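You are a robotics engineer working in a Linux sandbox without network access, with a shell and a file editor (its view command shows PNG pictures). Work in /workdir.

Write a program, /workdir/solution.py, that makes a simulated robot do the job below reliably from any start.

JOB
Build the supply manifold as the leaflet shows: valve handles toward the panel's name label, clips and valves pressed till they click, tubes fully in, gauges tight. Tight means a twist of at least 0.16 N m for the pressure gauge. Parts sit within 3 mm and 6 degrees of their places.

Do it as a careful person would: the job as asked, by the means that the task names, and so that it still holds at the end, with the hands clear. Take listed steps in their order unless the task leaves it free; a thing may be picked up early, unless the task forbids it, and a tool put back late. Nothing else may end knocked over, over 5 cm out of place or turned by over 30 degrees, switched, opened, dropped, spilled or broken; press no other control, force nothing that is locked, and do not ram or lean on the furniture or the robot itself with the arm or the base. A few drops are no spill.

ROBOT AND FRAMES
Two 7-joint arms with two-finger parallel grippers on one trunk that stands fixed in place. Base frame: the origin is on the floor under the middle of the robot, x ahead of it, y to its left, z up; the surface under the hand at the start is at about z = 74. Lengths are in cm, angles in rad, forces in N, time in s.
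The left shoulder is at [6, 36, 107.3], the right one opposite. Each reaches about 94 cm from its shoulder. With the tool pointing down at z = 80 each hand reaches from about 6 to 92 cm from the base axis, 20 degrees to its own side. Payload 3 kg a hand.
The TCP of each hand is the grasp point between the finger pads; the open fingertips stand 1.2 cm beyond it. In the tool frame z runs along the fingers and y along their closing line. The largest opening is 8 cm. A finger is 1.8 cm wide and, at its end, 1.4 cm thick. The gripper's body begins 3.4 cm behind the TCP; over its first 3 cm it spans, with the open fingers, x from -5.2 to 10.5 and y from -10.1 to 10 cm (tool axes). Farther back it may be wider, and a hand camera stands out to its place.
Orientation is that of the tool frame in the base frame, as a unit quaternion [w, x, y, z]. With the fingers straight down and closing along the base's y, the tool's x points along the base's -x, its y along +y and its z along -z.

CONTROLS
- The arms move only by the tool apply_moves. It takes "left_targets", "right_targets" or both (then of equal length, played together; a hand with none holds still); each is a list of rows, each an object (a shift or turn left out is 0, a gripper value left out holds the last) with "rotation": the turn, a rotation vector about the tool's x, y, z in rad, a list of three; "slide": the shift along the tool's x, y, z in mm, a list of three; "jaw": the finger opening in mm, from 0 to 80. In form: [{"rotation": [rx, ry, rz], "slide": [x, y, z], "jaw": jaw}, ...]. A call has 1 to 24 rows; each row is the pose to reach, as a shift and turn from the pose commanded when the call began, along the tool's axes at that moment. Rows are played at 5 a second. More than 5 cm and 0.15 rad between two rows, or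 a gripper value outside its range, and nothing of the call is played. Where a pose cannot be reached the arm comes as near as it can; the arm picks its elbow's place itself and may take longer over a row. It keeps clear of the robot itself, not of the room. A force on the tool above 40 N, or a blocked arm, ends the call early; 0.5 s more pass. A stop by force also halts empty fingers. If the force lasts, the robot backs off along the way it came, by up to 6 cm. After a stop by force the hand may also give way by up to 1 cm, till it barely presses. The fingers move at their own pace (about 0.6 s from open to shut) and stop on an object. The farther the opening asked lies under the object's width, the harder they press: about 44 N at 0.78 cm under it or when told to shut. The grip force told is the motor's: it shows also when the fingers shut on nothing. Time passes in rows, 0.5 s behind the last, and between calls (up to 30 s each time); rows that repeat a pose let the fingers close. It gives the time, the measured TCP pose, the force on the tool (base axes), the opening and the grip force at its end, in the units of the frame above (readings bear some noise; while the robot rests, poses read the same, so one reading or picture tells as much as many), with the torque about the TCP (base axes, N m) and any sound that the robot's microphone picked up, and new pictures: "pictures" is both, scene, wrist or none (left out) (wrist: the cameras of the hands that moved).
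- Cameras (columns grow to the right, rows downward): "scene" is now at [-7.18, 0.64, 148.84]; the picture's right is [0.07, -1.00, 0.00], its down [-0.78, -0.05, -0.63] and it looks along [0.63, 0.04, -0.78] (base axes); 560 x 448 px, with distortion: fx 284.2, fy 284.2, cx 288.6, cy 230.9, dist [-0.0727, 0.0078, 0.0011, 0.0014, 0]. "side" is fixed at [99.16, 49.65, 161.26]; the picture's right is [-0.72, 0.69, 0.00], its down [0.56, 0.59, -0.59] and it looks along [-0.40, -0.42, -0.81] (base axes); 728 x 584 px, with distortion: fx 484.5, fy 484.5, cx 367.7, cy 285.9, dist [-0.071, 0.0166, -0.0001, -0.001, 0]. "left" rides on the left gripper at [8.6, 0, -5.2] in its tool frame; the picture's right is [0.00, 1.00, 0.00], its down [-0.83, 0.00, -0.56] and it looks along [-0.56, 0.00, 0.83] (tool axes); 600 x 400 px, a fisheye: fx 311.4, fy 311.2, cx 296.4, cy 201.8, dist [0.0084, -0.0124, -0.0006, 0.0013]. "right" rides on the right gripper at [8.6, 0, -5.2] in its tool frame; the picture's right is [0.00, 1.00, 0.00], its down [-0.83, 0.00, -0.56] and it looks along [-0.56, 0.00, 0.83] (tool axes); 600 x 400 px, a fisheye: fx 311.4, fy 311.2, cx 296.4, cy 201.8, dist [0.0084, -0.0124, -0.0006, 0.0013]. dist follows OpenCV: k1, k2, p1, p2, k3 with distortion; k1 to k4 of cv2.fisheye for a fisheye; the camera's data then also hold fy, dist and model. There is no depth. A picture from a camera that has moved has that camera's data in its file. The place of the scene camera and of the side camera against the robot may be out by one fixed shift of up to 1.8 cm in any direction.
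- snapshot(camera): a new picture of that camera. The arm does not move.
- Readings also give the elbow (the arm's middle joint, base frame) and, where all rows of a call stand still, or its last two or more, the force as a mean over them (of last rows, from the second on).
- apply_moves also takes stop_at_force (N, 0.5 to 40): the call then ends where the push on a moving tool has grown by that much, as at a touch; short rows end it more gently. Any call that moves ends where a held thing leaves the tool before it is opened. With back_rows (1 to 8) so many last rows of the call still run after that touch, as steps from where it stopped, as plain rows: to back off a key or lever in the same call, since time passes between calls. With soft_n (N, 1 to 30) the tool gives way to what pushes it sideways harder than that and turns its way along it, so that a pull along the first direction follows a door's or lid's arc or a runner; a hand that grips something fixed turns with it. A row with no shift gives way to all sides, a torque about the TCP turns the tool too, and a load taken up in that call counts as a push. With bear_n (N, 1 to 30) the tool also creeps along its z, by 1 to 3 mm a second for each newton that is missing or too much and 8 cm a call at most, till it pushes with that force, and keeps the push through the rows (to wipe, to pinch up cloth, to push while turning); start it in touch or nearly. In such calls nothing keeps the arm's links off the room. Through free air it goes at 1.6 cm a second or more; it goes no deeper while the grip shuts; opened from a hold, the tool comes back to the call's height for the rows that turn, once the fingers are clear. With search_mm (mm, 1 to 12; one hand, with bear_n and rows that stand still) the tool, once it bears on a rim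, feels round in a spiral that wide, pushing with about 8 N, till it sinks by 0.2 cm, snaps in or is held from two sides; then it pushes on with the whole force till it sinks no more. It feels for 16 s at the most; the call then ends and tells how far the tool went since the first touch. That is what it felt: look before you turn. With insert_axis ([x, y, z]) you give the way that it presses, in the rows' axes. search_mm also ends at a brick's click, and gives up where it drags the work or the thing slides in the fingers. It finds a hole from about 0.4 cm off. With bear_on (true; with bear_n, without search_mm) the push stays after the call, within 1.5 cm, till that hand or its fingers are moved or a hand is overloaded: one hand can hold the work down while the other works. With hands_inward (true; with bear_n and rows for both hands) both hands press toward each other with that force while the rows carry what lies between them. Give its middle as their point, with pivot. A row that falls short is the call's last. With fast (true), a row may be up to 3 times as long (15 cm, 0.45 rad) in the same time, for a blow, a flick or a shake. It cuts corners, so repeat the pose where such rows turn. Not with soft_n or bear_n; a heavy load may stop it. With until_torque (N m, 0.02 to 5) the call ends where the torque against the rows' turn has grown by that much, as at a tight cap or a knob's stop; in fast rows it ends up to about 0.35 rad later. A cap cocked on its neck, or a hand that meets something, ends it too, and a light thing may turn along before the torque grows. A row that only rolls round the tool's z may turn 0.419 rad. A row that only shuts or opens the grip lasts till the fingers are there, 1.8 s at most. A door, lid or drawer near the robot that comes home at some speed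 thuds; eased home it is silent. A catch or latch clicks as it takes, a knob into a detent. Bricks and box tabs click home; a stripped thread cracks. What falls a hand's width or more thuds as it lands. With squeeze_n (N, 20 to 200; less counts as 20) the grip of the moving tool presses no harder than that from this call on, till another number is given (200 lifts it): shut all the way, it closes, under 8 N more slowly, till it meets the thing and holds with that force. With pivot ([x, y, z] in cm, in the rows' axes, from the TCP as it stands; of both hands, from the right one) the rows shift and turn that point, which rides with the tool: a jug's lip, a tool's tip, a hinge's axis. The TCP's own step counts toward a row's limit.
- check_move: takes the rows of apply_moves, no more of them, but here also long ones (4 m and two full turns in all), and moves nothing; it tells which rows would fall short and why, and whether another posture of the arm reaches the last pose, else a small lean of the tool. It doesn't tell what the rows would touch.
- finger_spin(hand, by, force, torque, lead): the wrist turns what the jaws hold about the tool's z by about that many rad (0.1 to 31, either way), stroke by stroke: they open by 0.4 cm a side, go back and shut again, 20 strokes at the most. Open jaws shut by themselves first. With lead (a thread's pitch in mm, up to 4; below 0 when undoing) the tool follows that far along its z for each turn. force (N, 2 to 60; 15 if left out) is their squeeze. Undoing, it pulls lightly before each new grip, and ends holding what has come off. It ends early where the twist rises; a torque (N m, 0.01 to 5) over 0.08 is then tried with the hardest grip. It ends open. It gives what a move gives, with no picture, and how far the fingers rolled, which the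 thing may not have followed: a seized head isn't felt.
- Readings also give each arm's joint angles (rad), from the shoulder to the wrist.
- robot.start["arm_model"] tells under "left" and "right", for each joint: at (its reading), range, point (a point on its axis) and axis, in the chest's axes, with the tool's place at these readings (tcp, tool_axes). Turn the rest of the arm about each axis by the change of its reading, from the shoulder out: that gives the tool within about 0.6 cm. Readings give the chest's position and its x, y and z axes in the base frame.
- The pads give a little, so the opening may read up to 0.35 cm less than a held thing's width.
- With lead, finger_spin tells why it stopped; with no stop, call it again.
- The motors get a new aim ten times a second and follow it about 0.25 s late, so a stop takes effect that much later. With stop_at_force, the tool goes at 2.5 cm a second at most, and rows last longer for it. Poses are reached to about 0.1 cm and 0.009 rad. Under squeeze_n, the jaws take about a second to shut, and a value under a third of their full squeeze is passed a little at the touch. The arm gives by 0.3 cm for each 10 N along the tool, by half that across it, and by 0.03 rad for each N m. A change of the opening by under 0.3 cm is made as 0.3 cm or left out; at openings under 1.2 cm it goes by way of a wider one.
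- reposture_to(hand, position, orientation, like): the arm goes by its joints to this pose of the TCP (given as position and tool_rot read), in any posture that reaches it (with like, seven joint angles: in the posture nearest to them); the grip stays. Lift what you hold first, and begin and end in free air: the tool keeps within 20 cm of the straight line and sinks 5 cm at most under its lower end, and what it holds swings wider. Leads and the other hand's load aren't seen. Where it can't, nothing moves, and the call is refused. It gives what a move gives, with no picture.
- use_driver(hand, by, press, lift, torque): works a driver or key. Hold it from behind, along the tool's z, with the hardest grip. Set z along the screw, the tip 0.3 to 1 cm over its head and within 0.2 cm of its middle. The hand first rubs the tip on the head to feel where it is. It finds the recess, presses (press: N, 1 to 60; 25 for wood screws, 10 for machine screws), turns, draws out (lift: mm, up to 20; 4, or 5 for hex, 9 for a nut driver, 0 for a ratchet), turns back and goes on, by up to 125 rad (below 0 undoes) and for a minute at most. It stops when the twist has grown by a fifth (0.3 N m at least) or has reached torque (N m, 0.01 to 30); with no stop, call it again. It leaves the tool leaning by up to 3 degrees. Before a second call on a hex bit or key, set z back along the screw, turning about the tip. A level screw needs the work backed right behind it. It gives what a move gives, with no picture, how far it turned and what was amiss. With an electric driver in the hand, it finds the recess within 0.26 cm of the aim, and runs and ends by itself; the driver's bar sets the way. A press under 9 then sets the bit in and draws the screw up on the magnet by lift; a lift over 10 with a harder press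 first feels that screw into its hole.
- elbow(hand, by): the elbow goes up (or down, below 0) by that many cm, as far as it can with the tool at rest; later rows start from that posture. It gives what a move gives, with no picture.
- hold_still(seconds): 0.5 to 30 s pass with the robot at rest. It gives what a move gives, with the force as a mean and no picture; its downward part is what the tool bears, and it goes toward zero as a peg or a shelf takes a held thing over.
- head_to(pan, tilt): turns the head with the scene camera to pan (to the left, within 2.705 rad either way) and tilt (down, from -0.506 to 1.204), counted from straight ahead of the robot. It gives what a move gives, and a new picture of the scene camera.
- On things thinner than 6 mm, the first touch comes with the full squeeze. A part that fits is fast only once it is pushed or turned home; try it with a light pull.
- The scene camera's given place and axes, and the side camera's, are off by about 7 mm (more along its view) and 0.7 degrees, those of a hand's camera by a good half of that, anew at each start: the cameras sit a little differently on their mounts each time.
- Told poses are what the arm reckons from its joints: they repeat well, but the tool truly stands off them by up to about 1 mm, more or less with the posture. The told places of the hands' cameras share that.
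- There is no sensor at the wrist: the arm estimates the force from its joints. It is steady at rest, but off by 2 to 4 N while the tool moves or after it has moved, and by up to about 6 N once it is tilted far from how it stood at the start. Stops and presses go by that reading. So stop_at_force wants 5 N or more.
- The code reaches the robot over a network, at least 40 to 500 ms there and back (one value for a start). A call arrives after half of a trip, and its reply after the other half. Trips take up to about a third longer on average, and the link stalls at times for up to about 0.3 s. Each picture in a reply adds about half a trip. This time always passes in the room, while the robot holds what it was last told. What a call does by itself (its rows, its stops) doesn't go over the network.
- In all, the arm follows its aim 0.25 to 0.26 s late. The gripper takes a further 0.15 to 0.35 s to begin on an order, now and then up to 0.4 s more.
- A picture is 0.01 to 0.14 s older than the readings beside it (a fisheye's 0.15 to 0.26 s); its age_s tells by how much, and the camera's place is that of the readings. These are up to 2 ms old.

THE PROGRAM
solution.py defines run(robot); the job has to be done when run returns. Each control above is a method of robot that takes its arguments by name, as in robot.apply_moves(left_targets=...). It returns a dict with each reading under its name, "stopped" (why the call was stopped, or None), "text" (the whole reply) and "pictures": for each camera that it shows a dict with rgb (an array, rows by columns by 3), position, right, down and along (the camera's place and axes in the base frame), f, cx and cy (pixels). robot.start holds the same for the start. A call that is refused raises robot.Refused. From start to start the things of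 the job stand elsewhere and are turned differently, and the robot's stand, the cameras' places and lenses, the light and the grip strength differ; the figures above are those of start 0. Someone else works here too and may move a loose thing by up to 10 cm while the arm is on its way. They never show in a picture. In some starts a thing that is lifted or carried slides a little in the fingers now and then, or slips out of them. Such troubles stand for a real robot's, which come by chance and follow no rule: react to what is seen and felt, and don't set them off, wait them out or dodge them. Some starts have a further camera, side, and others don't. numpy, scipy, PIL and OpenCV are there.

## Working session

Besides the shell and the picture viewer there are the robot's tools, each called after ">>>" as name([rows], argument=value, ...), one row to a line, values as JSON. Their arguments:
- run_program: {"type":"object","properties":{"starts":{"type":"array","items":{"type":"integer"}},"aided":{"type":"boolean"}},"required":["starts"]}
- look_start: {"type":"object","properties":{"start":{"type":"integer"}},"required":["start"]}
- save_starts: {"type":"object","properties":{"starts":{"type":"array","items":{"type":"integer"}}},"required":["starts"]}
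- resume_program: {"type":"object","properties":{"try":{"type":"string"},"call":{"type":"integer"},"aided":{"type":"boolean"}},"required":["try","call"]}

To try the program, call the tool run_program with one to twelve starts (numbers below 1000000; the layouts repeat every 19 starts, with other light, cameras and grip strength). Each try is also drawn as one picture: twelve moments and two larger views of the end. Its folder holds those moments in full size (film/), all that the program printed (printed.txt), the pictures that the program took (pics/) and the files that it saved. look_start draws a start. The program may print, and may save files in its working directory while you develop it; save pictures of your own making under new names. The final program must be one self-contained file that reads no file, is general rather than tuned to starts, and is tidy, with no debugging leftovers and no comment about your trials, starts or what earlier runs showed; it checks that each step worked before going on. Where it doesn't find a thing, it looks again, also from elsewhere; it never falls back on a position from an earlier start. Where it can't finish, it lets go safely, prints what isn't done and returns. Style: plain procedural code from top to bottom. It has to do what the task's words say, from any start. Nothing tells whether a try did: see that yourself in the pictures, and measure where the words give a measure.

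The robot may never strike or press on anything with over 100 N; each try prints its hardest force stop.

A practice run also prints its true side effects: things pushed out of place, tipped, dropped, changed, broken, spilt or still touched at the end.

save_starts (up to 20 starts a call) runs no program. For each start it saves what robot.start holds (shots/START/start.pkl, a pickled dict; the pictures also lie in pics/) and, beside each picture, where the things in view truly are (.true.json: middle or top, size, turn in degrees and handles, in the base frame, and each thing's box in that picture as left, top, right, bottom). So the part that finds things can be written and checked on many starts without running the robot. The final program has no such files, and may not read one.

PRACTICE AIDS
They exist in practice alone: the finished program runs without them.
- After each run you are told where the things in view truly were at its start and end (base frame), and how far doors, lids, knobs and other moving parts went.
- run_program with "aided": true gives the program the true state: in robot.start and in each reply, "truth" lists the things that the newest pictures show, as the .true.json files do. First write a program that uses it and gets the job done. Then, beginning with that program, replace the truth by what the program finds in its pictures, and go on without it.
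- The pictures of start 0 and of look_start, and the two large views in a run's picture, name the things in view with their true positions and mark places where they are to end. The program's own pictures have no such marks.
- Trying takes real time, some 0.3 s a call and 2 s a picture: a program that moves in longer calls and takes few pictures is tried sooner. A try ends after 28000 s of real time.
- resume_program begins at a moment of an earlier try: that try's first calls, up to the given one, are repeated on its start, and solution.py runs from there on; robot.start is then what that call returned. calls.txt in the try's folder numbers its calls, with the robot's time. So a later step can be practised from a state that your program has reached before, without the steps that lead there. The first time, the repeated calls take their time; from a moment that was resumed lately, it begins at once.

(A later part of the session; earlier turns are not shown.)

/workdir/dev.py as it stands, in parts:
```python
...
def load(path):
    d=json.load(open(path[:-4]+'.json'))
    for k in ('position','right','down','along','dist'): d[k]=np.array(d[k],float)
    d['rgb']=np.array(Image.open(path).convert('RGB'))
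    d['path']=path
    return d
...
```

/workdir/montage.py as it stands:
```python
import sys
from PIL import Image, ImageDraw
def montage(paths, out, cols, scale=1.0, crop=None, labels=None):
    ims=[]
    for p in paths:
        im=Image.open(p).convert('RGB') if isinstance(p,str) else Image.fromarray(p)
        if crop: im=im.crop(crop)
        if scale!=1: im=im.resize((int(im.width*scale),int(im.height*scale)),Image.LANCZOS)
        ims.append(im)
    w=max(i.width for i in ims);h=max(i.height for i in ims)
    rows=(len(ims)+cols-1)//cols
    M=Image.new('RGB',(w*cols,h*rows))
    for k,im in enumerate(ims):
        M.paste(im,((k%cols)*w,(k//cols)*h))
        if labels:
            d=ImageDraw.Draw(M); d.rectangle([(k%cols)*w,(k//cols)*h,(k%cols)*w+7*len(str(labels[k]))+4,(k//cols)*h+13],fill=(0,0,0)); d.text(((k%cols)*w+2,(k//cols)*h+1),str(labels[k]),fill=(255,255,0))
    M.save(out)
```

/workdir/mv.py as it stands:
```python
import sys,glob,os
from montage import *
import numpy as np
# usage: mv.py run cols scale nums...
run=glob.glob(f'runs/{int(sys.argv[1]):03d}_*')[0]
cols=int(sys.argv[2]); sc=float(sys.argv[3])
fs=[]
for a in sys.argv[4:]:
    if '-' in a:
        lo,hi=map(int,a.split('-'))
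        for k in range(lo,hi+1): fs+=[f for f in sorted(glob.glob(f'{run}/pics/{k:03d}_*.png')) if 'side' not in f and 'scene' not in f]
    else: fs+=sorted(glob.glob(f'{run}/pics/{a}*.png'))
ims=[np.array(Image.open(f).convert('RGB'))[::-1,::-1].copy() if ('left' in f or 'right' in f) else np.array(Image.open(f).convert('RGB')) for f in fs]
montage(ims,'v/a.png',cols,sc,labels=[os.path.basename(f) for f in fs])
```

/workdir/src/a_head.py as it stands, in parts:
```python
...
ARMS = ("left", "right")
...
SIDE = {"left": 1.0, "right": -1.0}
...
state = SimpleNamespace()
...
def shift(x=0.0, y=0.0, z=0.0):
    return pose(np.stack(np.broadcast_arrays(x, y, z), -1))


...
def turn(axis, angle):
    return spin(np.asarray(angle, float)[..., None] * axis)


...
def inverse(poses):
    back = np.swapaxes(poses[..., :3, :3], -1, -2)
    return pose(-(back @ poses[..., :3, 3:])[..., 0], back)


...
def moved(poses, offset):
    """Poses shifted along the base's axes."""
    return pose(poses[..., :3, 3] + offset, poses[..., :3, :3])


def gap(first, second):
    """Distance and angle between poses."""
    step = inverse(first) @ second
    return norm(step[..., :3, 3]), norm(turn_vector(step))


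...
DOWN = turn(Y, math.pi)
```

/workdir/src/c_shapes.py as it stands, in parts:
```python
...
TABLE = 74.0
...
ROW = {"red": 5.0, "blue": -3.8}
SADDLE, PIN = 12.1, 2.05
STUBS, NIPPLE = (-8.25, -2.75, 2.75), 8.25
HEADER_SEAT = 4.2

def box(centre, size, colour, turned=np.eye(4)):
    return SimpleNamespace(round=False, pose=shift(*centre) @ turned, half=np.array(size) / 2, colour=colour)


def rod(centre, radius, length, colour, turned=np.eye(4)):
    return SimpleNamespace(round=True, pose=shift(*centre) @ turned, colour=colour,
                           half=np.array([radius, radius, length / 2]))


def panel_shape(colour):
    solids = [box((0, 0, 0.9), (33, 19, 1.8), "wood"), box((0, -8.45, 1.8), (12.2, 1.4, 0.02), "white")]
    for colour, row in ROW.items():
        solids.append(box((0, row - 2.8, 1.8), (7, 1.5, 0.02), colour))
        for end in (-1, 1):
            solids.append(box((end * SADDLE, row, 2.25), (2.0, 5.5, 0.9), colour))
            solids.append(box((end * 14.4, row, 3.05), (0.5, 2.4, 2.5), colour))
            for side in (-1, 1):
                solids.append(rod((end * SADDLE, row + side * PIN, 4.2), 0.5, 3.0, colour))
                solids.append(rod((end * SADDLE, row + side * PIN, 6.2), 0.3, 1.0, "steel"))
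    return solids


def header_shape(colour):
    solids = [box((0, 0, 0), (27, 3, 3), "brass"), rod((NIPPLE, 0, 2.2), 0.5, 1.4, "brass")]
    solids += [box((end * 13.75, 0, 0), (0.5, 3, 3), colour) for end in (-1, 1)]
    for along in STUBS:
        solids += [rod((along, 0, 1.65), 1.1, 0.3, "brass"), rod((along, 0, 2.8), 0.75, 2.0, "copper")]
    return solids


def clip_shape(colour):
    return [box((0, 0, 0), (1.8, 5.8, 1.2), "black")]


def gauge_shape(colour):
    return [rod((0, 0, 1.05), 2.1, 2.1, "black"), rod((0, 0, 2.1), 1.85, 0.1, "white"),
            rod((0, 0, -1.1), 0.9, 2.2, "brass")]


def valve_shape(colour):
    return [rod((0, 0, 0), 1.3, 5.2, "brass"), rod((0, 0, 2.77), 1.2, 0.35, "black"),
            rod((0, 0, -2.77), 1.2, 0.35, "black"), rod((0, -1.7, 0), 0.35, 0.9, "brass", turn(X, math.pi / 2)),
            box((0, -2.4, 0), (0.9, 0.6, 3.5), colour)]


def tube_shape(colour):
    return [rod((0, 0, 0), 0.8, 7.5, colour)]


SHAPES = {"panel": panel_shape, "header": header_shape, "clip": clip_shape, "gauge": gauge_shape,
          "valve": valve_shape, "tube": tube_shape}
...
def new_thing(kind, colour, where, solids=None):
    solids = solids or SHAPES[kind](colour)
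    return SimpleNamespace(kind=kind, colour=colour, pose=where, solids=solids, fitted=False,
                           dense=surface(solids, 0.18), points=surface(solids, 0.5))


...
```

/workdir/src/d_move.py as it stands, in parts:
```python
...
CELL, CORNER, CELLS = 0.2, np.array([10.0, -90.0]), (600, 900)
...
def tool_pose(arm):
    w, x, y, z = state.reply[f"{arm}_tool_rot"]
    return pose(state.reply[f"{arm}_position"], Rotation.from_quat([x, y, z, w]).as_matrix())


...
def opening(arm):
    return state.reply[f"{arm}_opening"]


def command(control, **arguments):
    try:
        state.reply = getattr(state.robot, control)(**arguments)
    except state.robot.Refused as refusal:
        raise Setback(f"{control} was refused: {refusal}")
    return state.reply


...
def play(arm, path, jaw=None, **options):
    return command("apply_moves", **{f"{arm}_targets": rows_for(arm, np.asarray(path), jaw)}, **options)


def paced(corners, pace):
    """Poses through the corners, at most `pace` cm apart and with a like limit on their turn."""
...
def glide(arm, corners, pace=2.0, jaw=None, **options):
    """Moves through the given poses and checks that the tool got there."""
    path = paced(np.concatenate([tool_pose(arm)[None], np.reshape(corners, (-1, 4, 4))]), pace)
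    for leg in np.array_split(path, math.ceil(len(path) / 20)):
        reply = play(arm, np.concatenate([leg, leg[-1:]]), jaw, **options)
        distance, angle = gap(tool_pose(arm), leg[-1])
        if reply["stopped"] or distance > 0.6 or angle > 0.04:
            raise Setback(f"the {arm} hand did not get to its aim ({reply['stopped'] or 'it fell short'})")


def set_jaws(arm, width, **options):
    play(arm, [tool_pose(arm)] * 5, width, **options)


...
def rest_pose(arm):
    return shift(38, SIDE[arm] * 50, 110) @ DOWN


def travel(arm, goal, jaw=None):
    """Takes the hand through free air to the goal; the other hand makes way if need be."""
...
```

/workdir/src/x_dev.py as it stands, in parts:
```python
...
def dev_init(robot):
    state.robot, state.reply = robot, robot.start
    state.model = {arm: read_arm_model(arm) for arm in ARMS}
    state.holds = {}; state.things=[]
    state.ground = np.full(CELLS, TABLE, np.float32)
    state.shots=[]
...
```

View /workdir/v/a.png

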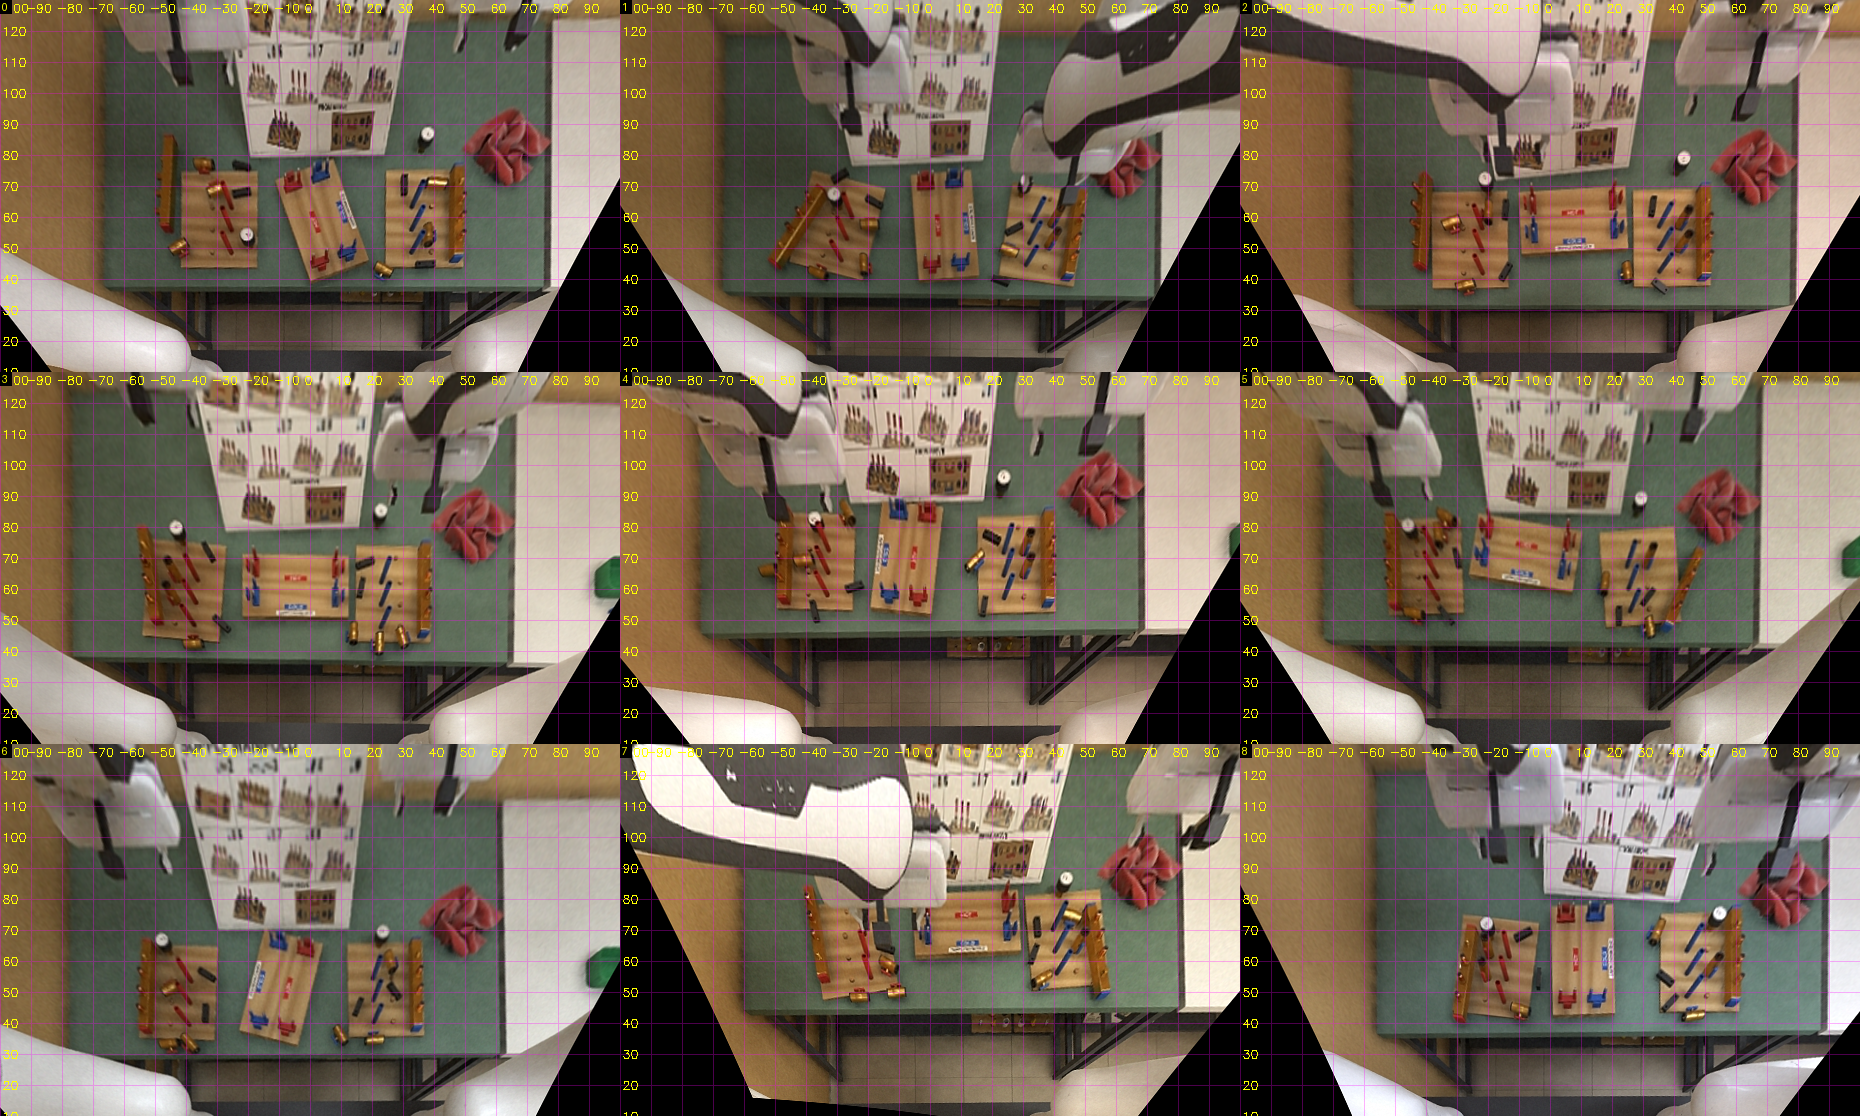

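```bash
cd /workdir
python3 - <<'E'
import json
for t in json.load(open('shots/3/pics/000_side.true.json')) if __import__('os').path.exists('shots/3/pics/000_side.true.json') else json.load(open('shots/3/pics/000_scene.true.json')):
    print(t)
E
```

```text
time_s
things
```

```bash
cd /workdir; python3 - <<'E'
import json
for t in json.load(open('shots/3/pics/000_scene.true.json'))['things']:
    print({k:v for k,v in t.items() if k not in('box','boxes')})
E
```

```text
{'name': 'manifold panel', 'centre': [58.1, 3.0, 77.4], 'size': [33.0, 19.0, 6.7], 'yaw': -90.0, 'tilt': 0, 'foot_top_z': [74.0, 80.7]}
{'name': 'red ended header', 'centre': [59.7, 47.3, 77.5], 'size': [28.0, 3.0, 5.3], 'yaw': 8.0, 'tilt': 0, 'foot_top_z': [74.9, 80.2]}
{'name': 'red tube', 'centre': [46.2, 34.7, 78.6], 'size': [1.6, 1.6, 7.5], 'yaw': -94.0, 'tilt': 0, 'foot_top_z': [74.9, 82.4]}
{'name': 'red tube', 'centre': [53.2, 34.2, 78.6], 'size': [1.6, 1.6, 7.5], 'yaw': -94.0, 'tilt': 0, 'foot_top_z': [74.9, 82.4]}
{'name': 'red tube', 'centre': [60.2, 33.7, 78.6], 'size': [1.6, 1.6, 7.5], 'yaw': -94.0, 'tilt': 0, 'foot_top_z': [74.9, 82.4]}
{'name': 'blue ended header', 'centre': [57.0, -36.8, 77.5], 'size': [28.0, 3.0, 5.3], 'yaw': 0.0, 'tilt': 0, 'foot_top_z': [74.9, 80.2]}
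{'name': 'blue tube', 'centre': [46.5, -24.0, 78.6], 'size': [1.6, 1.6, 7.5], 'yaw': -90.0, 'tilt': 0, 'foot_top_z': [74.9, 82.4]}
{'name': 'blue tube', 'centre': [53.5, -24.0, 78.6], 'size': [1.6, 1.6, 7.5], 'yaw': -90.0, 'tilt': 0, 'foot_top_z': [74.9, 82.4]}
{'name': 'blue tube', 'centre': [60.5, -24.0, 78.6], 'size': [1.6, 1.6, 7.5], 'yaw': -90.0, 'tilt': 0, 'foot_top_z': [74.9, 82.4]}
{'name': 'red handled valve', 'centre': [40.7, 34.7, 75.4], 'size': [2.8, 4.1, 5.9], 'yaw': 16.0, 'tilt': 90, 'foot_top_z': [74.0, 76.8]}
{'name': 'red handled valve', 'centre': [53.0, 40.2, 77.8], 'size': [2.8, 4.1, 5.9], 'yaw': -94.0, 'tilt': 0, 'foot_top_z': [74.9, 80.8]}
{'name': 'red handled valve', 'centre': [60.0, 39.7, 77.8], 'size': [2.8, 4.1, 5.9], 'yaw': -94.0, 'tilt': 0, 'foot_top_z': [74.9, 80.8]}
{'name': 'pressure gauge', 'centre': [71.7, 38.1, 77.0], 'size': [4.2, 4.2, 4.3], 'yaw': 85.0, 'tilt': 0, 'foot_top_z': [74.9, 79.2]}
{'name': 'bracket clip', 'centre': [46.5, 26.0, 75.3], 'size': [1.8, 5.8, 1.2], 'yaw': 144.0, 'tilt': 15, 'foot_top_z': [74.0, 76.7]}
{'name': 'bracket clip', 'centre': [68.5, 30.1, 75.5], 'size': [1.8, 5.8, 1.2], 'yaw': 120.0, 'tilt': 0, 'foot_top_z': [74.9, 76.1]}
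{'name': 'blue handled valve', 'centre': [42.4, -30.8, 76.1], 'size': [2.8, 4.1, 5.9], 'yaw': -72.0, 'tilt': 90, 'foot_top_z': [74.1, 78.1]}
```

View /workdir/shots/3/pics/000_scene.png

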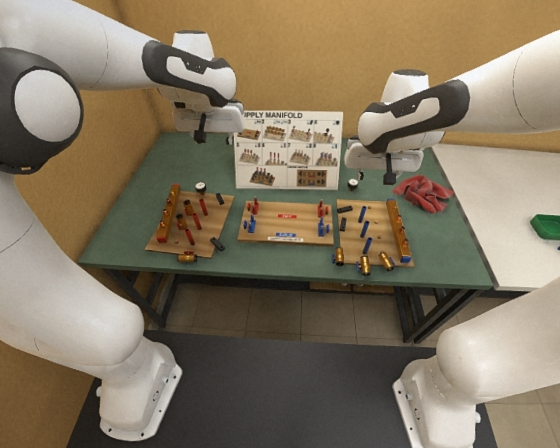

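```bash
cd /workdir; python3 - <<'E'
import re
s=open('src/c_shapes.py').read()
a=s.index('def panel_shape'); b=s.index('SHAPES = {')
new='''def panel_shape(colour):
    solids = [box((0, 0, 0.9), (33, 19, 1.8), "wood"), box((0, -8.45, 1.8), (12.2, 1.4, 0.02), "white")]
    for colour, row in ROW.items():
        solids.append(box((0, row - 2.8, 1.8), (7, 1.5, 0.02), colour))
        for end in (-1, 1):
            solids.append(box((end * SADDLE, row, 2.2), (2.0, 5.6, 0.8), colour))
            solids.append(box((end * 14.47, row, 3.05), (0.65, 2.4, 2.5), colour))
            for side in (-1, 1):
                solids.append(rod((end * SADDLE, row + side * PIN, 4.15), 0.48, 3.1, colour))
                solids.append(rod((end * SADDLE, row + side * PIN, 6.2), 0.27, 1.0, "steel"))
    return solids


def header_shape(colour):
    solids = [box((0, 0, 0), (26.6, 3, 3), "brass"), rod((NIPPLE, 0, 2.22), 0.62, 1.45, "brass")]
    solids += [box((end * 13.65, 0, 0), (0.7, 2.8, 2.8), colour) for end in (-1, 1)]
    for along in STUBS:
        solids += [rod((along, 0, 1.65), 1.1, 0.3, "brass"), rod((along, 0, 2.8), 0.75, 2.0, "copper")]
    return solids


def clip_shape(colour):
    return [box((0, 0, 0), (1.8, 5.8, 1.2), "black")]


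def gauge_shape(colour):
    return [rod((0, 0, 1.05), 2.1, 2.1, "black"), rod((0, 0, 2.1), 1.85, 0.1, "white"),
            rod((0, 0, -1.08), 1.0, 2.15, "brass")]


def valve_shape(colour):
    return [rod((0, 0, 0), 1.3, 5.24, "brass"), rod((0, 0, 2.785), 1.2, 0.33, "black"),
            rod((0, 0, -2.785), 1.2, 0.33, "black"), rod((0, -1.7, 0), 0.35, 0.9, "brass", turn(X, math.pi / 2)),
            box((0, -2.4, 0), (0.9, 0.7, 3.3), colour)]


def tube_shape(colour):
    return [rod((0, 0, 0), 0.8, 7.5, colour)]


'''
s=s[:a]+new+s[b:]
s=s.replace('HEADER_SEAT = 4.2','HEADER_SEAT = 4.1')
open('src/c_shapes.py','w').write(s)
s=open('src/d_move.py').read()
s=s.replace('shift(38, SIDE[arm] * 50, 110)','shift(36, SIDE[arm] * 38, 110)')
open('src/d_move.py','w').write(s)
E
cat > e3lib.py <<'E'
def say(tag,arm):
    r=state.reply
    T=inverse(state.P)@tool_pose(arm)
    t=r['text']
    extra=[l for l in t.split('\n') if not any(l.startswith(k) for k in ('left_','right_','clock','chest','head'))]
    print(f"{tag}: t={r['clock']:.1f} uvz={np.round(T[:3,3],2)} F={r.get(arm+'_mean force',r[arm+'_wrist_force'])} M={r[arm+'_wrist_torque']} o={opening(arm)} g={r[arm+'_gripper_force']} | {' / '.join(extra)}")
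def tpose(c,yaw,dz=0): return shift(c[0],c[1],c[2]+dz)@turn(Z,math.radians(yaw))
def setup3(robot):
    dev_init(robot)
    state.P=tpose((58.1,3.0,74),-90)
    xs=CORNER[0]+CELL*np.arange(CELLS[0]); ys=CORNER[1]+CELL*np.arange(CELLS[1])
    state.ground[:,np.abs(ys-3)>17]=82.6
    state.ground[:,np.abs(ys-3)<26]=np.maximum(state.ground[:,np.abs(ys-3)<26],np.clip(TABLE+(xs-76)*1.8,74,104)[:,None])
    state.things=[new_thing('panel',None,state.P)]
def pick(arm,G,width,approach=8):
    travel(arm,G@shift(z=-approach),jaw=width)
    glide(arm,G,1.5,jaw=width)
    set_jaws(arm,0)
    say('gripped',arm)
    glide(arm,moved(G,Z*12),2.0)
def release(arm,width,up=6):
    set_jaws(arm,width)
    glide(arm,tool_pose(arm)@shift(z=-up),1.5)
def look(arm,tag=''):
    state.robot.snapshot(camera=arm)
E
cat > e3.py <<'E'
def run(robot):
    setup3(robot); P=state.P; arm='left'
    travel('right',rest_pose('right'))
    # header
    H=tpose((59.7,47.3,76.4),8); g=shift(z=1.0)@DOWN
    pick(arm,H@g,5.0); say('lifted',arm)
    command('hold_still',seconds=1); say('weigh',arm)
    goal=P@shift(0,5.0,4.1)@g
    travel(arm,moved(goal,Z*12)); glide(arm,moved(goal,Z*4.6),1.5); look(arm); say('above',arm)
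    play(arm,paced(np.array([tool_pose(arm),moved(goal,-Z*0.5)]),0.4),stop_at_force=8); say('down',arm)
    play(arm,[tool_pose(arm)]*8,bear_n=8); say('bear',arm)
    look(arm); release(arm,4.2)
    state.things.append(new_thing('header','red',P@shift(0,5,4.1)))
    # clip
    C=tpose((68.5,30.1,75.5),120); g=shift(z=0.75)@turn(Z,-math.pi/2)@DOWN
    pick(arm,C@g,3.5)
    goal=P@shift(-12.1,5.0,6.3)@turn(Z,math.pi)@g
    travel(arm,moved(goal,Z*8)); glide(arm,moved(goal,Z*1.5),1.5); look(arm); say('above',arm)
    play(arm,paced(np.array([tool_pose(arm),moved(goal,-Z*0.3)]),0.2),stop_at_force=6); say('down',arm)
    for n in (8,16,28):
        play(arm,[tool_pose(arm)]*8,bear_n=n); say(f'bear{n}',arm)
    look(arm); release(arm,2.6); look(arm)
    # gauge
    C=tpose((71.7,38.1,77.05),0); g=shift(z=1.45)@DOWN
    pick(arm,C@g,6)
    goal=P@shift(8.25,5.0,5.6+1.45+2.15)@turn(Z,0)@g
    travel(arm,moved(goal,Z*8)); glide(arm,moved(goal,Z*1.0),1.5); look(arm); say('above',arm)
    play(arm,paced(np.array([tool_pose(arm),moved(goal,-Z*1.5)]),0.2),stop_at_force=6); say('down',arm)
    play(arm,[tool_pose(arm)]*8,bear_n=8); say(f'bear8',arm); look(arm)
    for k in range(2):
        command('finger_spin',hand=arm,by=12,force=30,torque=0.25,lead=1.5); say('spin',arm); print({k:v for k,v in state.reply.items() if not k.startswith(('left','right','text','pict','truth','chest','head'))})
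    look(arm); release(arm,6); look(arm)
    # valve
    C=tpose((53.65,40.15,77.85),-94); g=shift(z=2.5)@turn(Z,math.pi/2)@DOWN
    pick(arm,C@g,4)
    goal=P@shift(2.75,5.0,5.9+2.95)@g
    travel(arm,moved(goal,Z*10)); glide(arm,moved(goal,Z*2.6),1.5); look(arm); say('above',arm)
    play(arm,paced(np.array([tool_pose(arm),moved(goal,-Z*0.3)]),0.2),stop_at_force=6); say('down',arm)
    for n in (8,16,28):
        play(arm,[tool_pose(arm)]*8,bear_n=n); say(f'bear{n}',arm)
    look(arm); release(arm,3.4); look(arm)
    # tube
    C=tpose((46.2,34.7,78.65),-94); g=shift(z=2.0)@turn(Z,math.pi/2)@DOWN
    pick(arm,C@g,3)
    goal=P@shift(2.75,5.0,11.8+3.75)@g
    travel(arm,moved(goal,Z*6)); glide(arm,moved(goal,Z*0.8),1.5); look(arm); say('above',arm)
    play(arm,paced(np.array([tool_pose(arm),moved(goal,-Z*3.5)]),0.25),stop_at_force=6); say('down',arm)
    for n in (8,16,28):
        play(arm,[tool_pose(arm)]*8,bear_n=n); say(f'bear{n}',arm)
    look(arm); release(arm,3.0); look(arm)
    travel(arm,rest_pose(arm))
E
cat src/a_head.py src/b_kin.py src/c_shapes.py src/d_move.py src/x_dev.py e3lib.py e3.py > solution.py
```

```text
(no output)
```

>>> run_program(starts=[3], aided=true)

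```text
start 3: the program crashed; ended at 60 s after 28 calls; force stops 0; side effects: none; picture: runs/011_start3/film.png
truly, at the start (base frame, cm): manifold panel middle [58.1, 3.0, 77.4], turned -90.0 degrees; red ended header middle [59.7, 47.3, 77.5], turned 8.0 degrees; red tube middle [46.2, 34.7, 78.6], turned -94.0 degrees; red tube middle [53.2, 34.2, 78.6], turned -94.0 degrees; red tube middle [60.2, 33.7, 78.6], turned -94.0 degrees; blue ended header middle [57.0, -36.8, 77.5], turned 0.0 degrees; blue tube middle [46.5, -24.0, 78.6], turned -90.0 degrees; blue tube middle [53.5, -24.0, 78.6], turned -90.0 degrees; blue tube middle [60.5, -24.0, 78.6], turned -90.0 degrees; red handled valve middle [40.7, 34.7, 75.4], turned 16.0 degrees; red handled valve middle [53.0, 40.2, 77.8], turned -94.0 degrees; red handled valve middle [60.0, 39.7, 77.8], turned -94.0 degrees; pressure gauge middle [71.7, 38.1, 77.0], turned 85.0 degrees; bracket clip middle [46.5, 26.0, 75.3], turned 144.0 degrees; bracket clip middle [68.5, 30.1, 75.5], turned 120.0 degrees; blue handled valve middle [42.4, -30.8, 76.1], turned -72.0 degrees
truly, at the end (base frame, cm): manifold panel middle [58.1, 3.0, 77.4], turned -90.0 degrees; red ended header middle [63.1, 2.9, 79.5], turned -90.0 degrees; red tube middle [46.2, 34.7, 78.6], turned -94.0 degrees; red tube middle [53.2, 34.2, 78.6], turned -94.0 degrees; red tube middle [60.2, 33.7, 78.6], turned -94.0 degrees; blue ended header middle [57.0, -36.8, 77.5], turned 0.0 degrees; blue tube middle [46.5, -24.0, 78.6], turned -90.0 degrees; blue tube middle [53.5, -24.0, 78.6], turned -90.0 degrees; blue tube middle [60.5, -24.0, 78.6], turned -90.0 degrees; red handled valve middle [40.7, 34.7, 75.4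], turned -66.0 degrees; red handled valve middle [53.0, 40.2, 77.8], turned -94.0 degrees; red handled valve middle [60.0, 39.7, 77.8], turned -94.0 degrees; pressure gauge middle [71.7, 38.1, 77.0], turned 85.0 degrees; bracket clip middle [46.5, 26.0, 75.3], turned 144.0 degrees; bracket clip middle [63.1, 15.2, 80.4], turned 90.0 degrees; blue handled valve middle [42.4, -30.8, 76.1], turned -72.0 degrees
5.04  9.75] F=[-1.1, 0.9, -5.8] M=[-0.04, 0.04, 0.13] o=2.98 g=31.7 | left joints allow a turn about the tool's z of: [3.142, -3.665]
down: t=22.1 uvz=[-0.02  5.08  6.14] F=[0.1, 0.9, -4.5] M=[-0.1, -0.06, 0.22] o=2.98 g=31.9 | left joints allow a turn about the tool's z of: [3.142, -3.665] / stopped in row 12 (left hand): the force on the tool changed by as much as was asked; the commanded pose now lies on the row's line, as far along as the tool got
bear: t=24.4 uvz=[-0.06  5.05  6.13] F=[0.91, 1.21, 2.61] M=[-0.19, 0.1, 0.36] o=2.98 g=32.2 | left joints allow a turn about the tool's z of: [3.142, -3.665]
gripped: t=38.6 uvz=[-27.06  10.35   2.25] F=[-1.36, 2.0, -0.21] M=[-0.1, -0.14, 0.05] o=1.71 g=32.0 | left joints allow a turn about the tool's z of: [4.887, -1.92]
above: t=44.8 uvz=[-12.07   4.99   8.54] F=[-1.4, 0.9, -0.7] M=[-0.04, -0.12, 0.21] o=1.71 g=31.3 | left joints allow a turn about the tool's z of: [4.538, -2.269]
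down: t=47.3 uvz=[-12.15   5.03   7.33] F=[-1.0, 0.8, 0.1] M=[-0.03, -0.14, 0.16] o=1.71 g=32.5 | left joints allow a turn about the tool's z of: [4.538, -2.269] / stopped in row 8 (left hand): the force on the tool changed by as much as was asked; the commanded pose now lies on the row's line, as far along as the tool got
bear8: t=49.6 uvz=[-12.15   5.06   7.31] F=[-3.82, 1.95, 7.7] M=[0.02, -0.11, 0.15] o=1.71 g=31.7 | left joints allow a turn about the tool's z of: [4.538, -2.269]
bear16: t=52.0 uvz=[-12.14   5.06   7.29] F=[-4.98, 3.05, 15.13] M=[-0.01, -0.09, 0.16] o=1.71 g=32.0 | left joints allow a turn about the tool's z of: [4.538, -2.269]
bear28: t=54.3 uvz=[-12.15   5.     7.18] F=[-12.65, 6.98, 26.88] M=[0.09, 0.12, 0.13] o=1.71 g=32.1 | left joints allow a turn about the tool's z of: [4.538, -2.269] / heard: snap
Traceback (most recent call last):
  File "solution.py", line 590, in run
    look(arm); release(arm,2.6); look(arm)
               ~~~~~~~^^^^^^^^^
  File "solution.py", line 566, in release
    glide(arm,tool_pose(arm)@shift(z=-up),1.5)
    ~~~~~^^^^^^^^^^^^^^^^^^^^^^^^^^^^^^^^^^^^^
  File "solution.py", line 420, in glide
    raise Setback(f"the {arm} hand did not get to its aim ({reply['stopped'] or 'it fell short'})")
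<run_path>.Setback: the left hand did not get to its aim (it fell short)
```

```bash
cd /workdir; head -8 runs/011_start3/printed.txt; tail -5 runs/011_start3/calls.txt; python3 mv.py 11 3 1 1-99; ls runs/011_start3/pics
```

```text
gripped: t=9.3 uvz=[-44.22   1.59   3.49] F=[-0.19, 0.74, -0.63] M=[0.03, -0.11, 0.14] o=2.98 g=31.9 | left joints allow a turn about the tool's z of: [4.189, -2.793]
lifted: t=11.4 uvz=[-44.34   1.59  15.38] F=[-2.0, -0.9, -5.2] M=[0.13, -0.21, 0.06] o=2.98 g=32.1 | left joints allow a turn about the tool's z of: [4.189, -2.269]
weigh: t=13.2 uvz=[-44.34   1.59  15.35] F=[-1.84, -0.67, -6.48] M=[0.16, -0.15, 0.06] o=2.98 g=32.2 | 
above: t=18.8 uvz=[-0.02  5.04  9.75] F=[-1.1, 0.9, -5.8] M=[-0.04, 0.04, 0.13] o=2.98 g=31.7 | left joints allow a turn about the tool's z of: [3.142, -3.665]
down: t=22.1 uvz=[-0.02  5.08  6.14] F=[0.1, 0.9, -4.5] M=[-0.1, -0.06, 0.22] o=2.98 g=31.9 | left joints allow a turn about the tool's z of: [3.142, -3.665] / stopped in row 12 (left hand): the force on the tool changed by as much as was asked; the commanded pose now lies on the row's line, as far along as the tool got
bear: t=24.4 uvz=[-0.06  5.05  6.13] F=[0.91, 1.21, 2.61] M=[-0.19, 0.1, 0.36] o=2.98 g=32.2 | left joints allow a turn about the tool's z of: [3.142, -3.665]
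gripped: t=38.6 uvz=[-27.06  10.35   2.25] F=[-1.36, 2.0, -0.21] M=[-0.1, -0.14, 0.05] o=1.71 g=32.0 | left joints allow a turn about the tool's z of: [4.887, -1.92]
above: t=44.8 uvz=[-12.07   4.99   8.54] F=[-1.4, 0.9, -0.7] M=[-0.04, -0.12, 0.21] o=1.71 g=31.3 | left joints allow a turn about the tool's z of: [4.538, -2.269]
24 52.0 s apply_moves
25 54.3 s apply_moves
26 54.5 s snapshot
27 57.5 s apply_moves
28 59.4 s apply_moves
000_left.json
000_left.png
000_right.json
000_right.png
000_scene.json
000_scene.png
000_side.json
000_side.png
012_left.json
012_left.png
016_left.json
016_left.png
028_left.json
028_left.png
034_left.json
034_left.png
```

View /workdir/v/a.png

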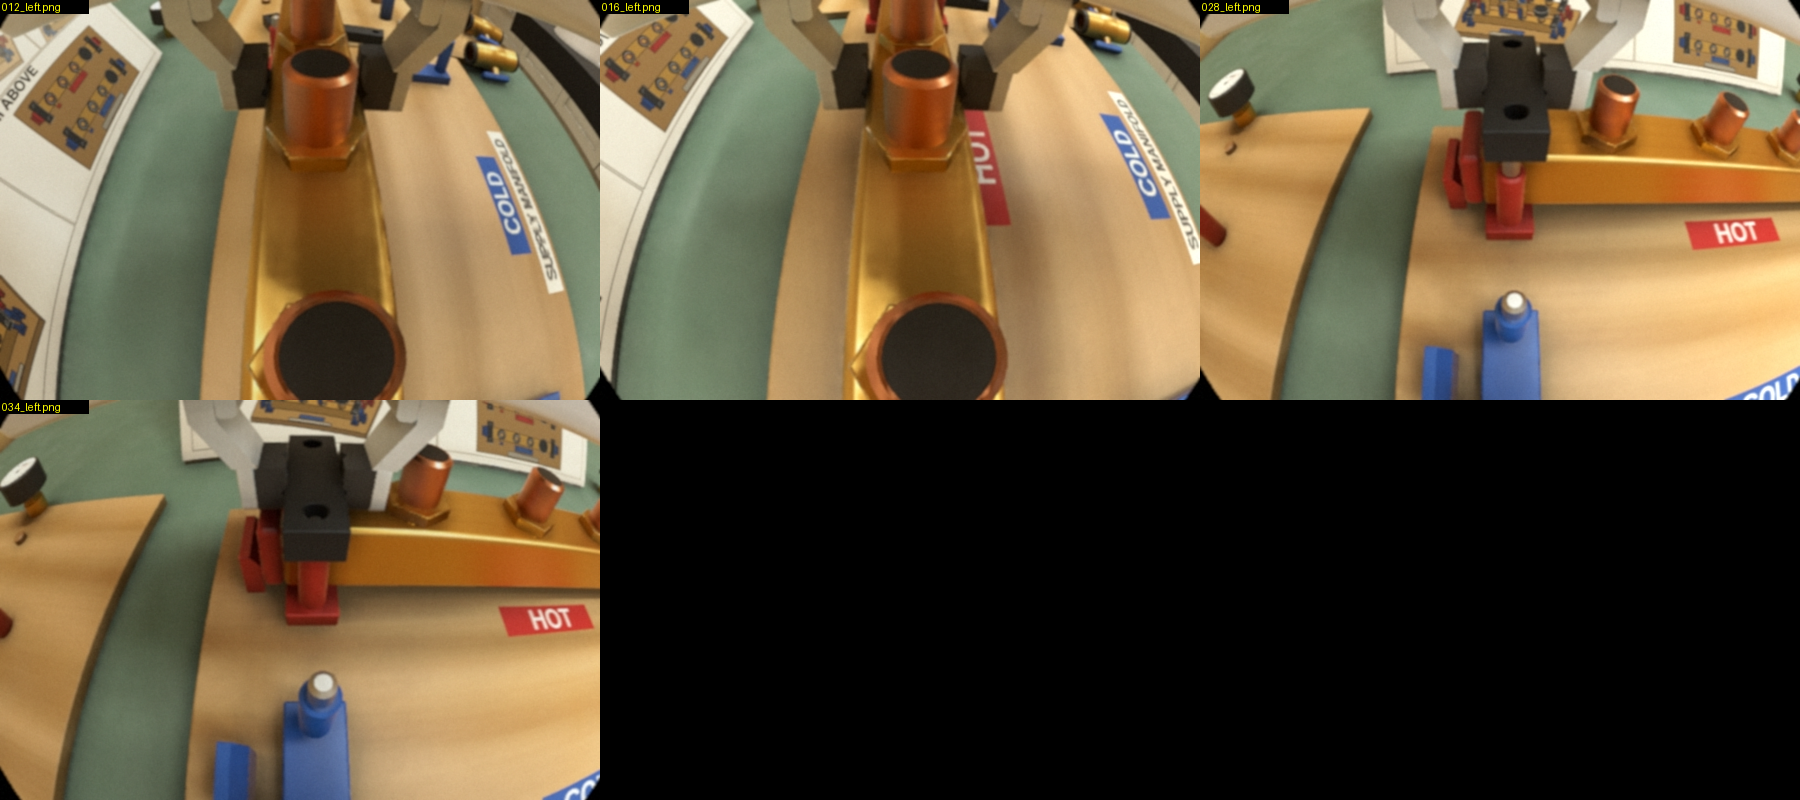

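```bash
cd /workdir; cat >> src/x_dev.py <<'E'
_command=command
def command(control,**a):
    r=_command(control,**a)
    with open('log.txt','a') as f:
        arms=[k for k in ARMS if k+'_targets' in a or a.get('hand')==k]
        extra=[l for l in r['text'].split('\n') if not any(l.startswith(k) for k in ('left_','right_','clock','chest','head','left joints allow','right joints allow'))]
        opts={k:v for k,v in a.items() if 'targets' not in k}
        for arm in arms or ['left']:
            rows=a.get(arm+'_targets')
            last='' if not rows else f"{len(rows)} rows to {np.round(rows[-1]['slide'],1)} {np.round(rows[-1]['rotation'],2)} jaw {rows[-1].get('jaw')}"
            f.write(f"{r['clock']:.1f} {control} {arm} {last} {opts} -> p={r[arm+'_position']} F={r.get(arm+'_mean force',r[arm+'_wrist_force'])} M={r[arm+'_wrist_torque']} o={opening(arm)} g={r[arm+'_gripper_force']} | {' / '.join(extra)}\n")
    return r
E
python3 - <<'E'
s=open('e3.py').read()
a=s.index("    travel('right'"); b=s.index("    look(arm); release(arm,2.6)")
s=s[:a]+"    state.things.append(new_thing('header','red',P@shift(0,5,4.3)))\n    state.model=MODEL(robot)\n    print(robot.start.keys())\n    command('hold_still',seconds=0.5)\n"+s[b:]
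s=s.replace("    state.model=MODEL(robot)\n","")
s=s.replace("5.6+1.45","5.8+1.45").replace("5.9+2.95","6.1+2.95").replace("11.8+3.75","12.0+3.75")
open('e3b.py','w').write(s)
s=open('src/d_move.py').read()
s=s.replace('''        distance, angle = gap(tool_pose(arm), leg[-1])
        if reply["stopped"] or''','''        if not reply["stopped"] and 0.2 < gap(tool_pose(arm), leg[-1])[0] < 2:
            reply = play(arm, [leg[-1]] * 2, jaw, **options)
        distance, angle = gap(tool_pose(arm), leg[-1])
        if reply["stopped"] or''')
open('src/d_move.py','w').write(s)
E
cat src/a_head.py src/b_kin.py src/c_shapes.py src/d_move.py src/x_dev.py e3lib.py e3b.py > solution.py
```

```text
(no output)
```

>>> resume_program(try="011_start3", call=25, aided=true)

```text
start 3: the program ran to its end; ended at 250 s after 59 calls; force stops 0; side effects: none; picture: runs/012_start3/film.png
truly, at the start (base frame, cm): manifold panel middle [58.1, 3.0, 77.4], turned -90.0 degrees; red ended header middle [59.7, 47.3, 77.5], turned 8.0 degrees; red tube middle [46.2, 34.7, 78.6], turned -94.0 degrees; red tube middle [53.2, 34.2, 78.6], turned -94.0 degrees; red tube middle [60.2, 33.7, 78.6], turned -94.0 degrees; blue ended header middle [57.0, -36.8, 77.5], turned 0.0 degrees; blue tube middle [46.5, -24.0, 78.6], turned -90.0 degrees; blue tube middle [53.5, -24.0, 78.6], turned -90.0 degrees; blue tube middle [60.5, -24.0, 78.6], turned -90.0 degrees; red handled valve middle [40.7, 34.7, 75.4], turned 16.0 degrees; red handled valve middle [53.0, 40.2, 77.8], turned -94.0 degrees; red handled valve middle [60.0, 39.7, 77.8], turned -94.0 degrees; pressure gauge middle [71.7, 38.1, 77.0], turned 85.0 degrees; bracket clip middle [46.5, 26.0, 75.3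], turned 144.0 degrees; bracket clip middle [68.5, 30.1, 75.5], turned 120.0 degrees; blue handled valve middle [42.4, -30.8, 76.1], turned -72.0 degrees
truly, at the end (base frame, cm): manifold panel middle [58.1, 3.0, 77.4], turned -90.0 degrees; red ended header middle [63.1, 3.0, 79.4], turned -90.0 degrees; red tube middle [49.1, 0.5, 76.8], turned -90.0 degrees; red tube middle [53.2, 34.1, 78.6], turned -94.0 degrees; red tube middle [60.2, 33.7, 78.6], turned -94.0 degrees; blue ended header middle [57.0, -36.8, 77.5], turned 0.0 degrees; blue tube middle [46.5, -24.0, 78.6], turned -90.0 degrees; blue tube middle [53.5, -24.0, 78.6], turned -90.0 degrees; blue tube middle [60.5, -24.0, 78.6], turned -90.0 degrees; red handled valve middle [40.7, 34.7, 75.4], turned 3.0 degrees; red handled valve middle [62.5, 0.5, 83.3], turned -85.0 degrees; red handled valve middle [60.0, 39.7, 77.8], turned -94.0 degrees; pressure gauge middle [63.1, -5.0, 82.3], turned 56.0 degrees; bracket clip middle [46.5, 25.9, 75.3], turned 143.0 degrees; bracket clip middle [63.1, 15.2, 80.4], turned 90.0 degrees; blue handled valve middle [42.4, -30.8, 76.1], turned -72.0 degrees
: 5}
spin: t=175.8 uvz=[ 7.93  4.99 10.09] F=[-0.68, 0.65, 1.23] M=[-0.03, -0.07, 0.14] o=6.29 g=0.0 | fingers rolled: 12.008 / strokes: 5
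{'stopped': None, 'clock': 175.8, 'fingers rolled': 12.008, 'strokes': 5}
gripped: t=191.8 uvz=[-37.14  -4.46   6.37] F=[-1.01, 1.81, -0.01] M=[-0.21, -0.01, 0.16] o=2.56 g=32.4 | left joints allow a turn about the tool's z of: [4.189, -2.967]
above: t=199.0 uvz=[ 2.69  5.   14.2 ] F=[-0.9, 1.6, -0.2] M=[-0.24, -0.04, 0.14] o=2.56 g=31.7 | left joints allow a turn about the tool's z of: [4.712, -1.92]
down: t=201.2 uvz=[ 2.77  5.   13.57] F=[-0.5, 1.4, 0.7] M=[-0.22, -0.04, 0.13] o=2.56 g=32.2 | left joints allow a turn about the tool's z of: [4.712, -1.92] / stopped in row 6 (left hand): the force on the tool changed by as much as was asked; the commanded pose now lies on the row's line, as far along as the tool got
bear8: t=203.5 uvz=[ 2.79  5.01 13.56] F=[-2.31, 2.51, 6.16] M=[-0.1, 0.03, 0.14] o=2.56 g=31.8 | left joints allow a turn about the tool's z of: [4.712, -1.92]
bear16: t=205.8 uvz=[ 2.85  5.08 13.52] F=[-2.35, 2.58, 14.01] M=[0.02, 0.09, 0.13] o=2.56 g=31.6 | left joints allow a turn about the tool's z of: [4.712, -1.92]
bear28: t=208.1 uvz=[ 2.86  5.2  13.24] F=[-2.35, 4.19, 24.13] M=[0.19, 0.1, 0.16] o=2.56 g=32.0 | left joints allow a turn about the tool's z of: [4.712, -1.92]
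gripped: t=221.3 uvz=[-31.56 -11.9    6.65] F=[-1.23, 1.0, 0.35] M=[-0.05, -0.04, 0.07] o=1.6 g=31.6 | left joints allow a turn about the tool's z of: [4.363, -2.967]
above: t=229.5 uvz=[ 2.77  5.11 18.91] F=[1.2, 3.3, 16.4] M=[0.24, -0.2, 0.09] o=1.6 g=31.9 | left joints allow a turn about the tool's z of: [4.712, -1.571]
down: t=231.4 uvz=[ 2.63  5.18 18.57] F=[-0.6, 1.5, 0.9] M=[-0.15, -0.01, 0.1] o=1.6 g=31.6 | left joints allow a turn about the tool's z of: [4.712, -1.571] / stopped in row 4 (left hand): the force on the tool changed by as much as was asked; the commanded pose now lies on the row's line, as far along as the tool got
bear8: t=233.7 uvz=[ 2.64  5.29 18.51] F=[-0.78, 2.89, 7.11] M=[0.0, -0.02, 0.14] o=1.6 g=32.3 | left joints allow a turn about the tool's z of: [4.712, -1.571]
bear16: t=235.9 uvz=[ 2.63  5.39 18.32] F=[-0.83, 4.34, 14.43] M=[0.05, -0.16, 0.15] o=1.6 g=32.2 | left joints allow a turn about the tool's z of: [4.712, -1.571]
bear28: t=238.2 uvz=[ 2.66  5.48 17.88] F=[-3.11, 5.87, 25.26] M=[0.23, -0.02, 0.13] o=1.6 g=31.9 | left joints allow a turn about the tool's z of: [4.712, -1.92] / heard: snap
```

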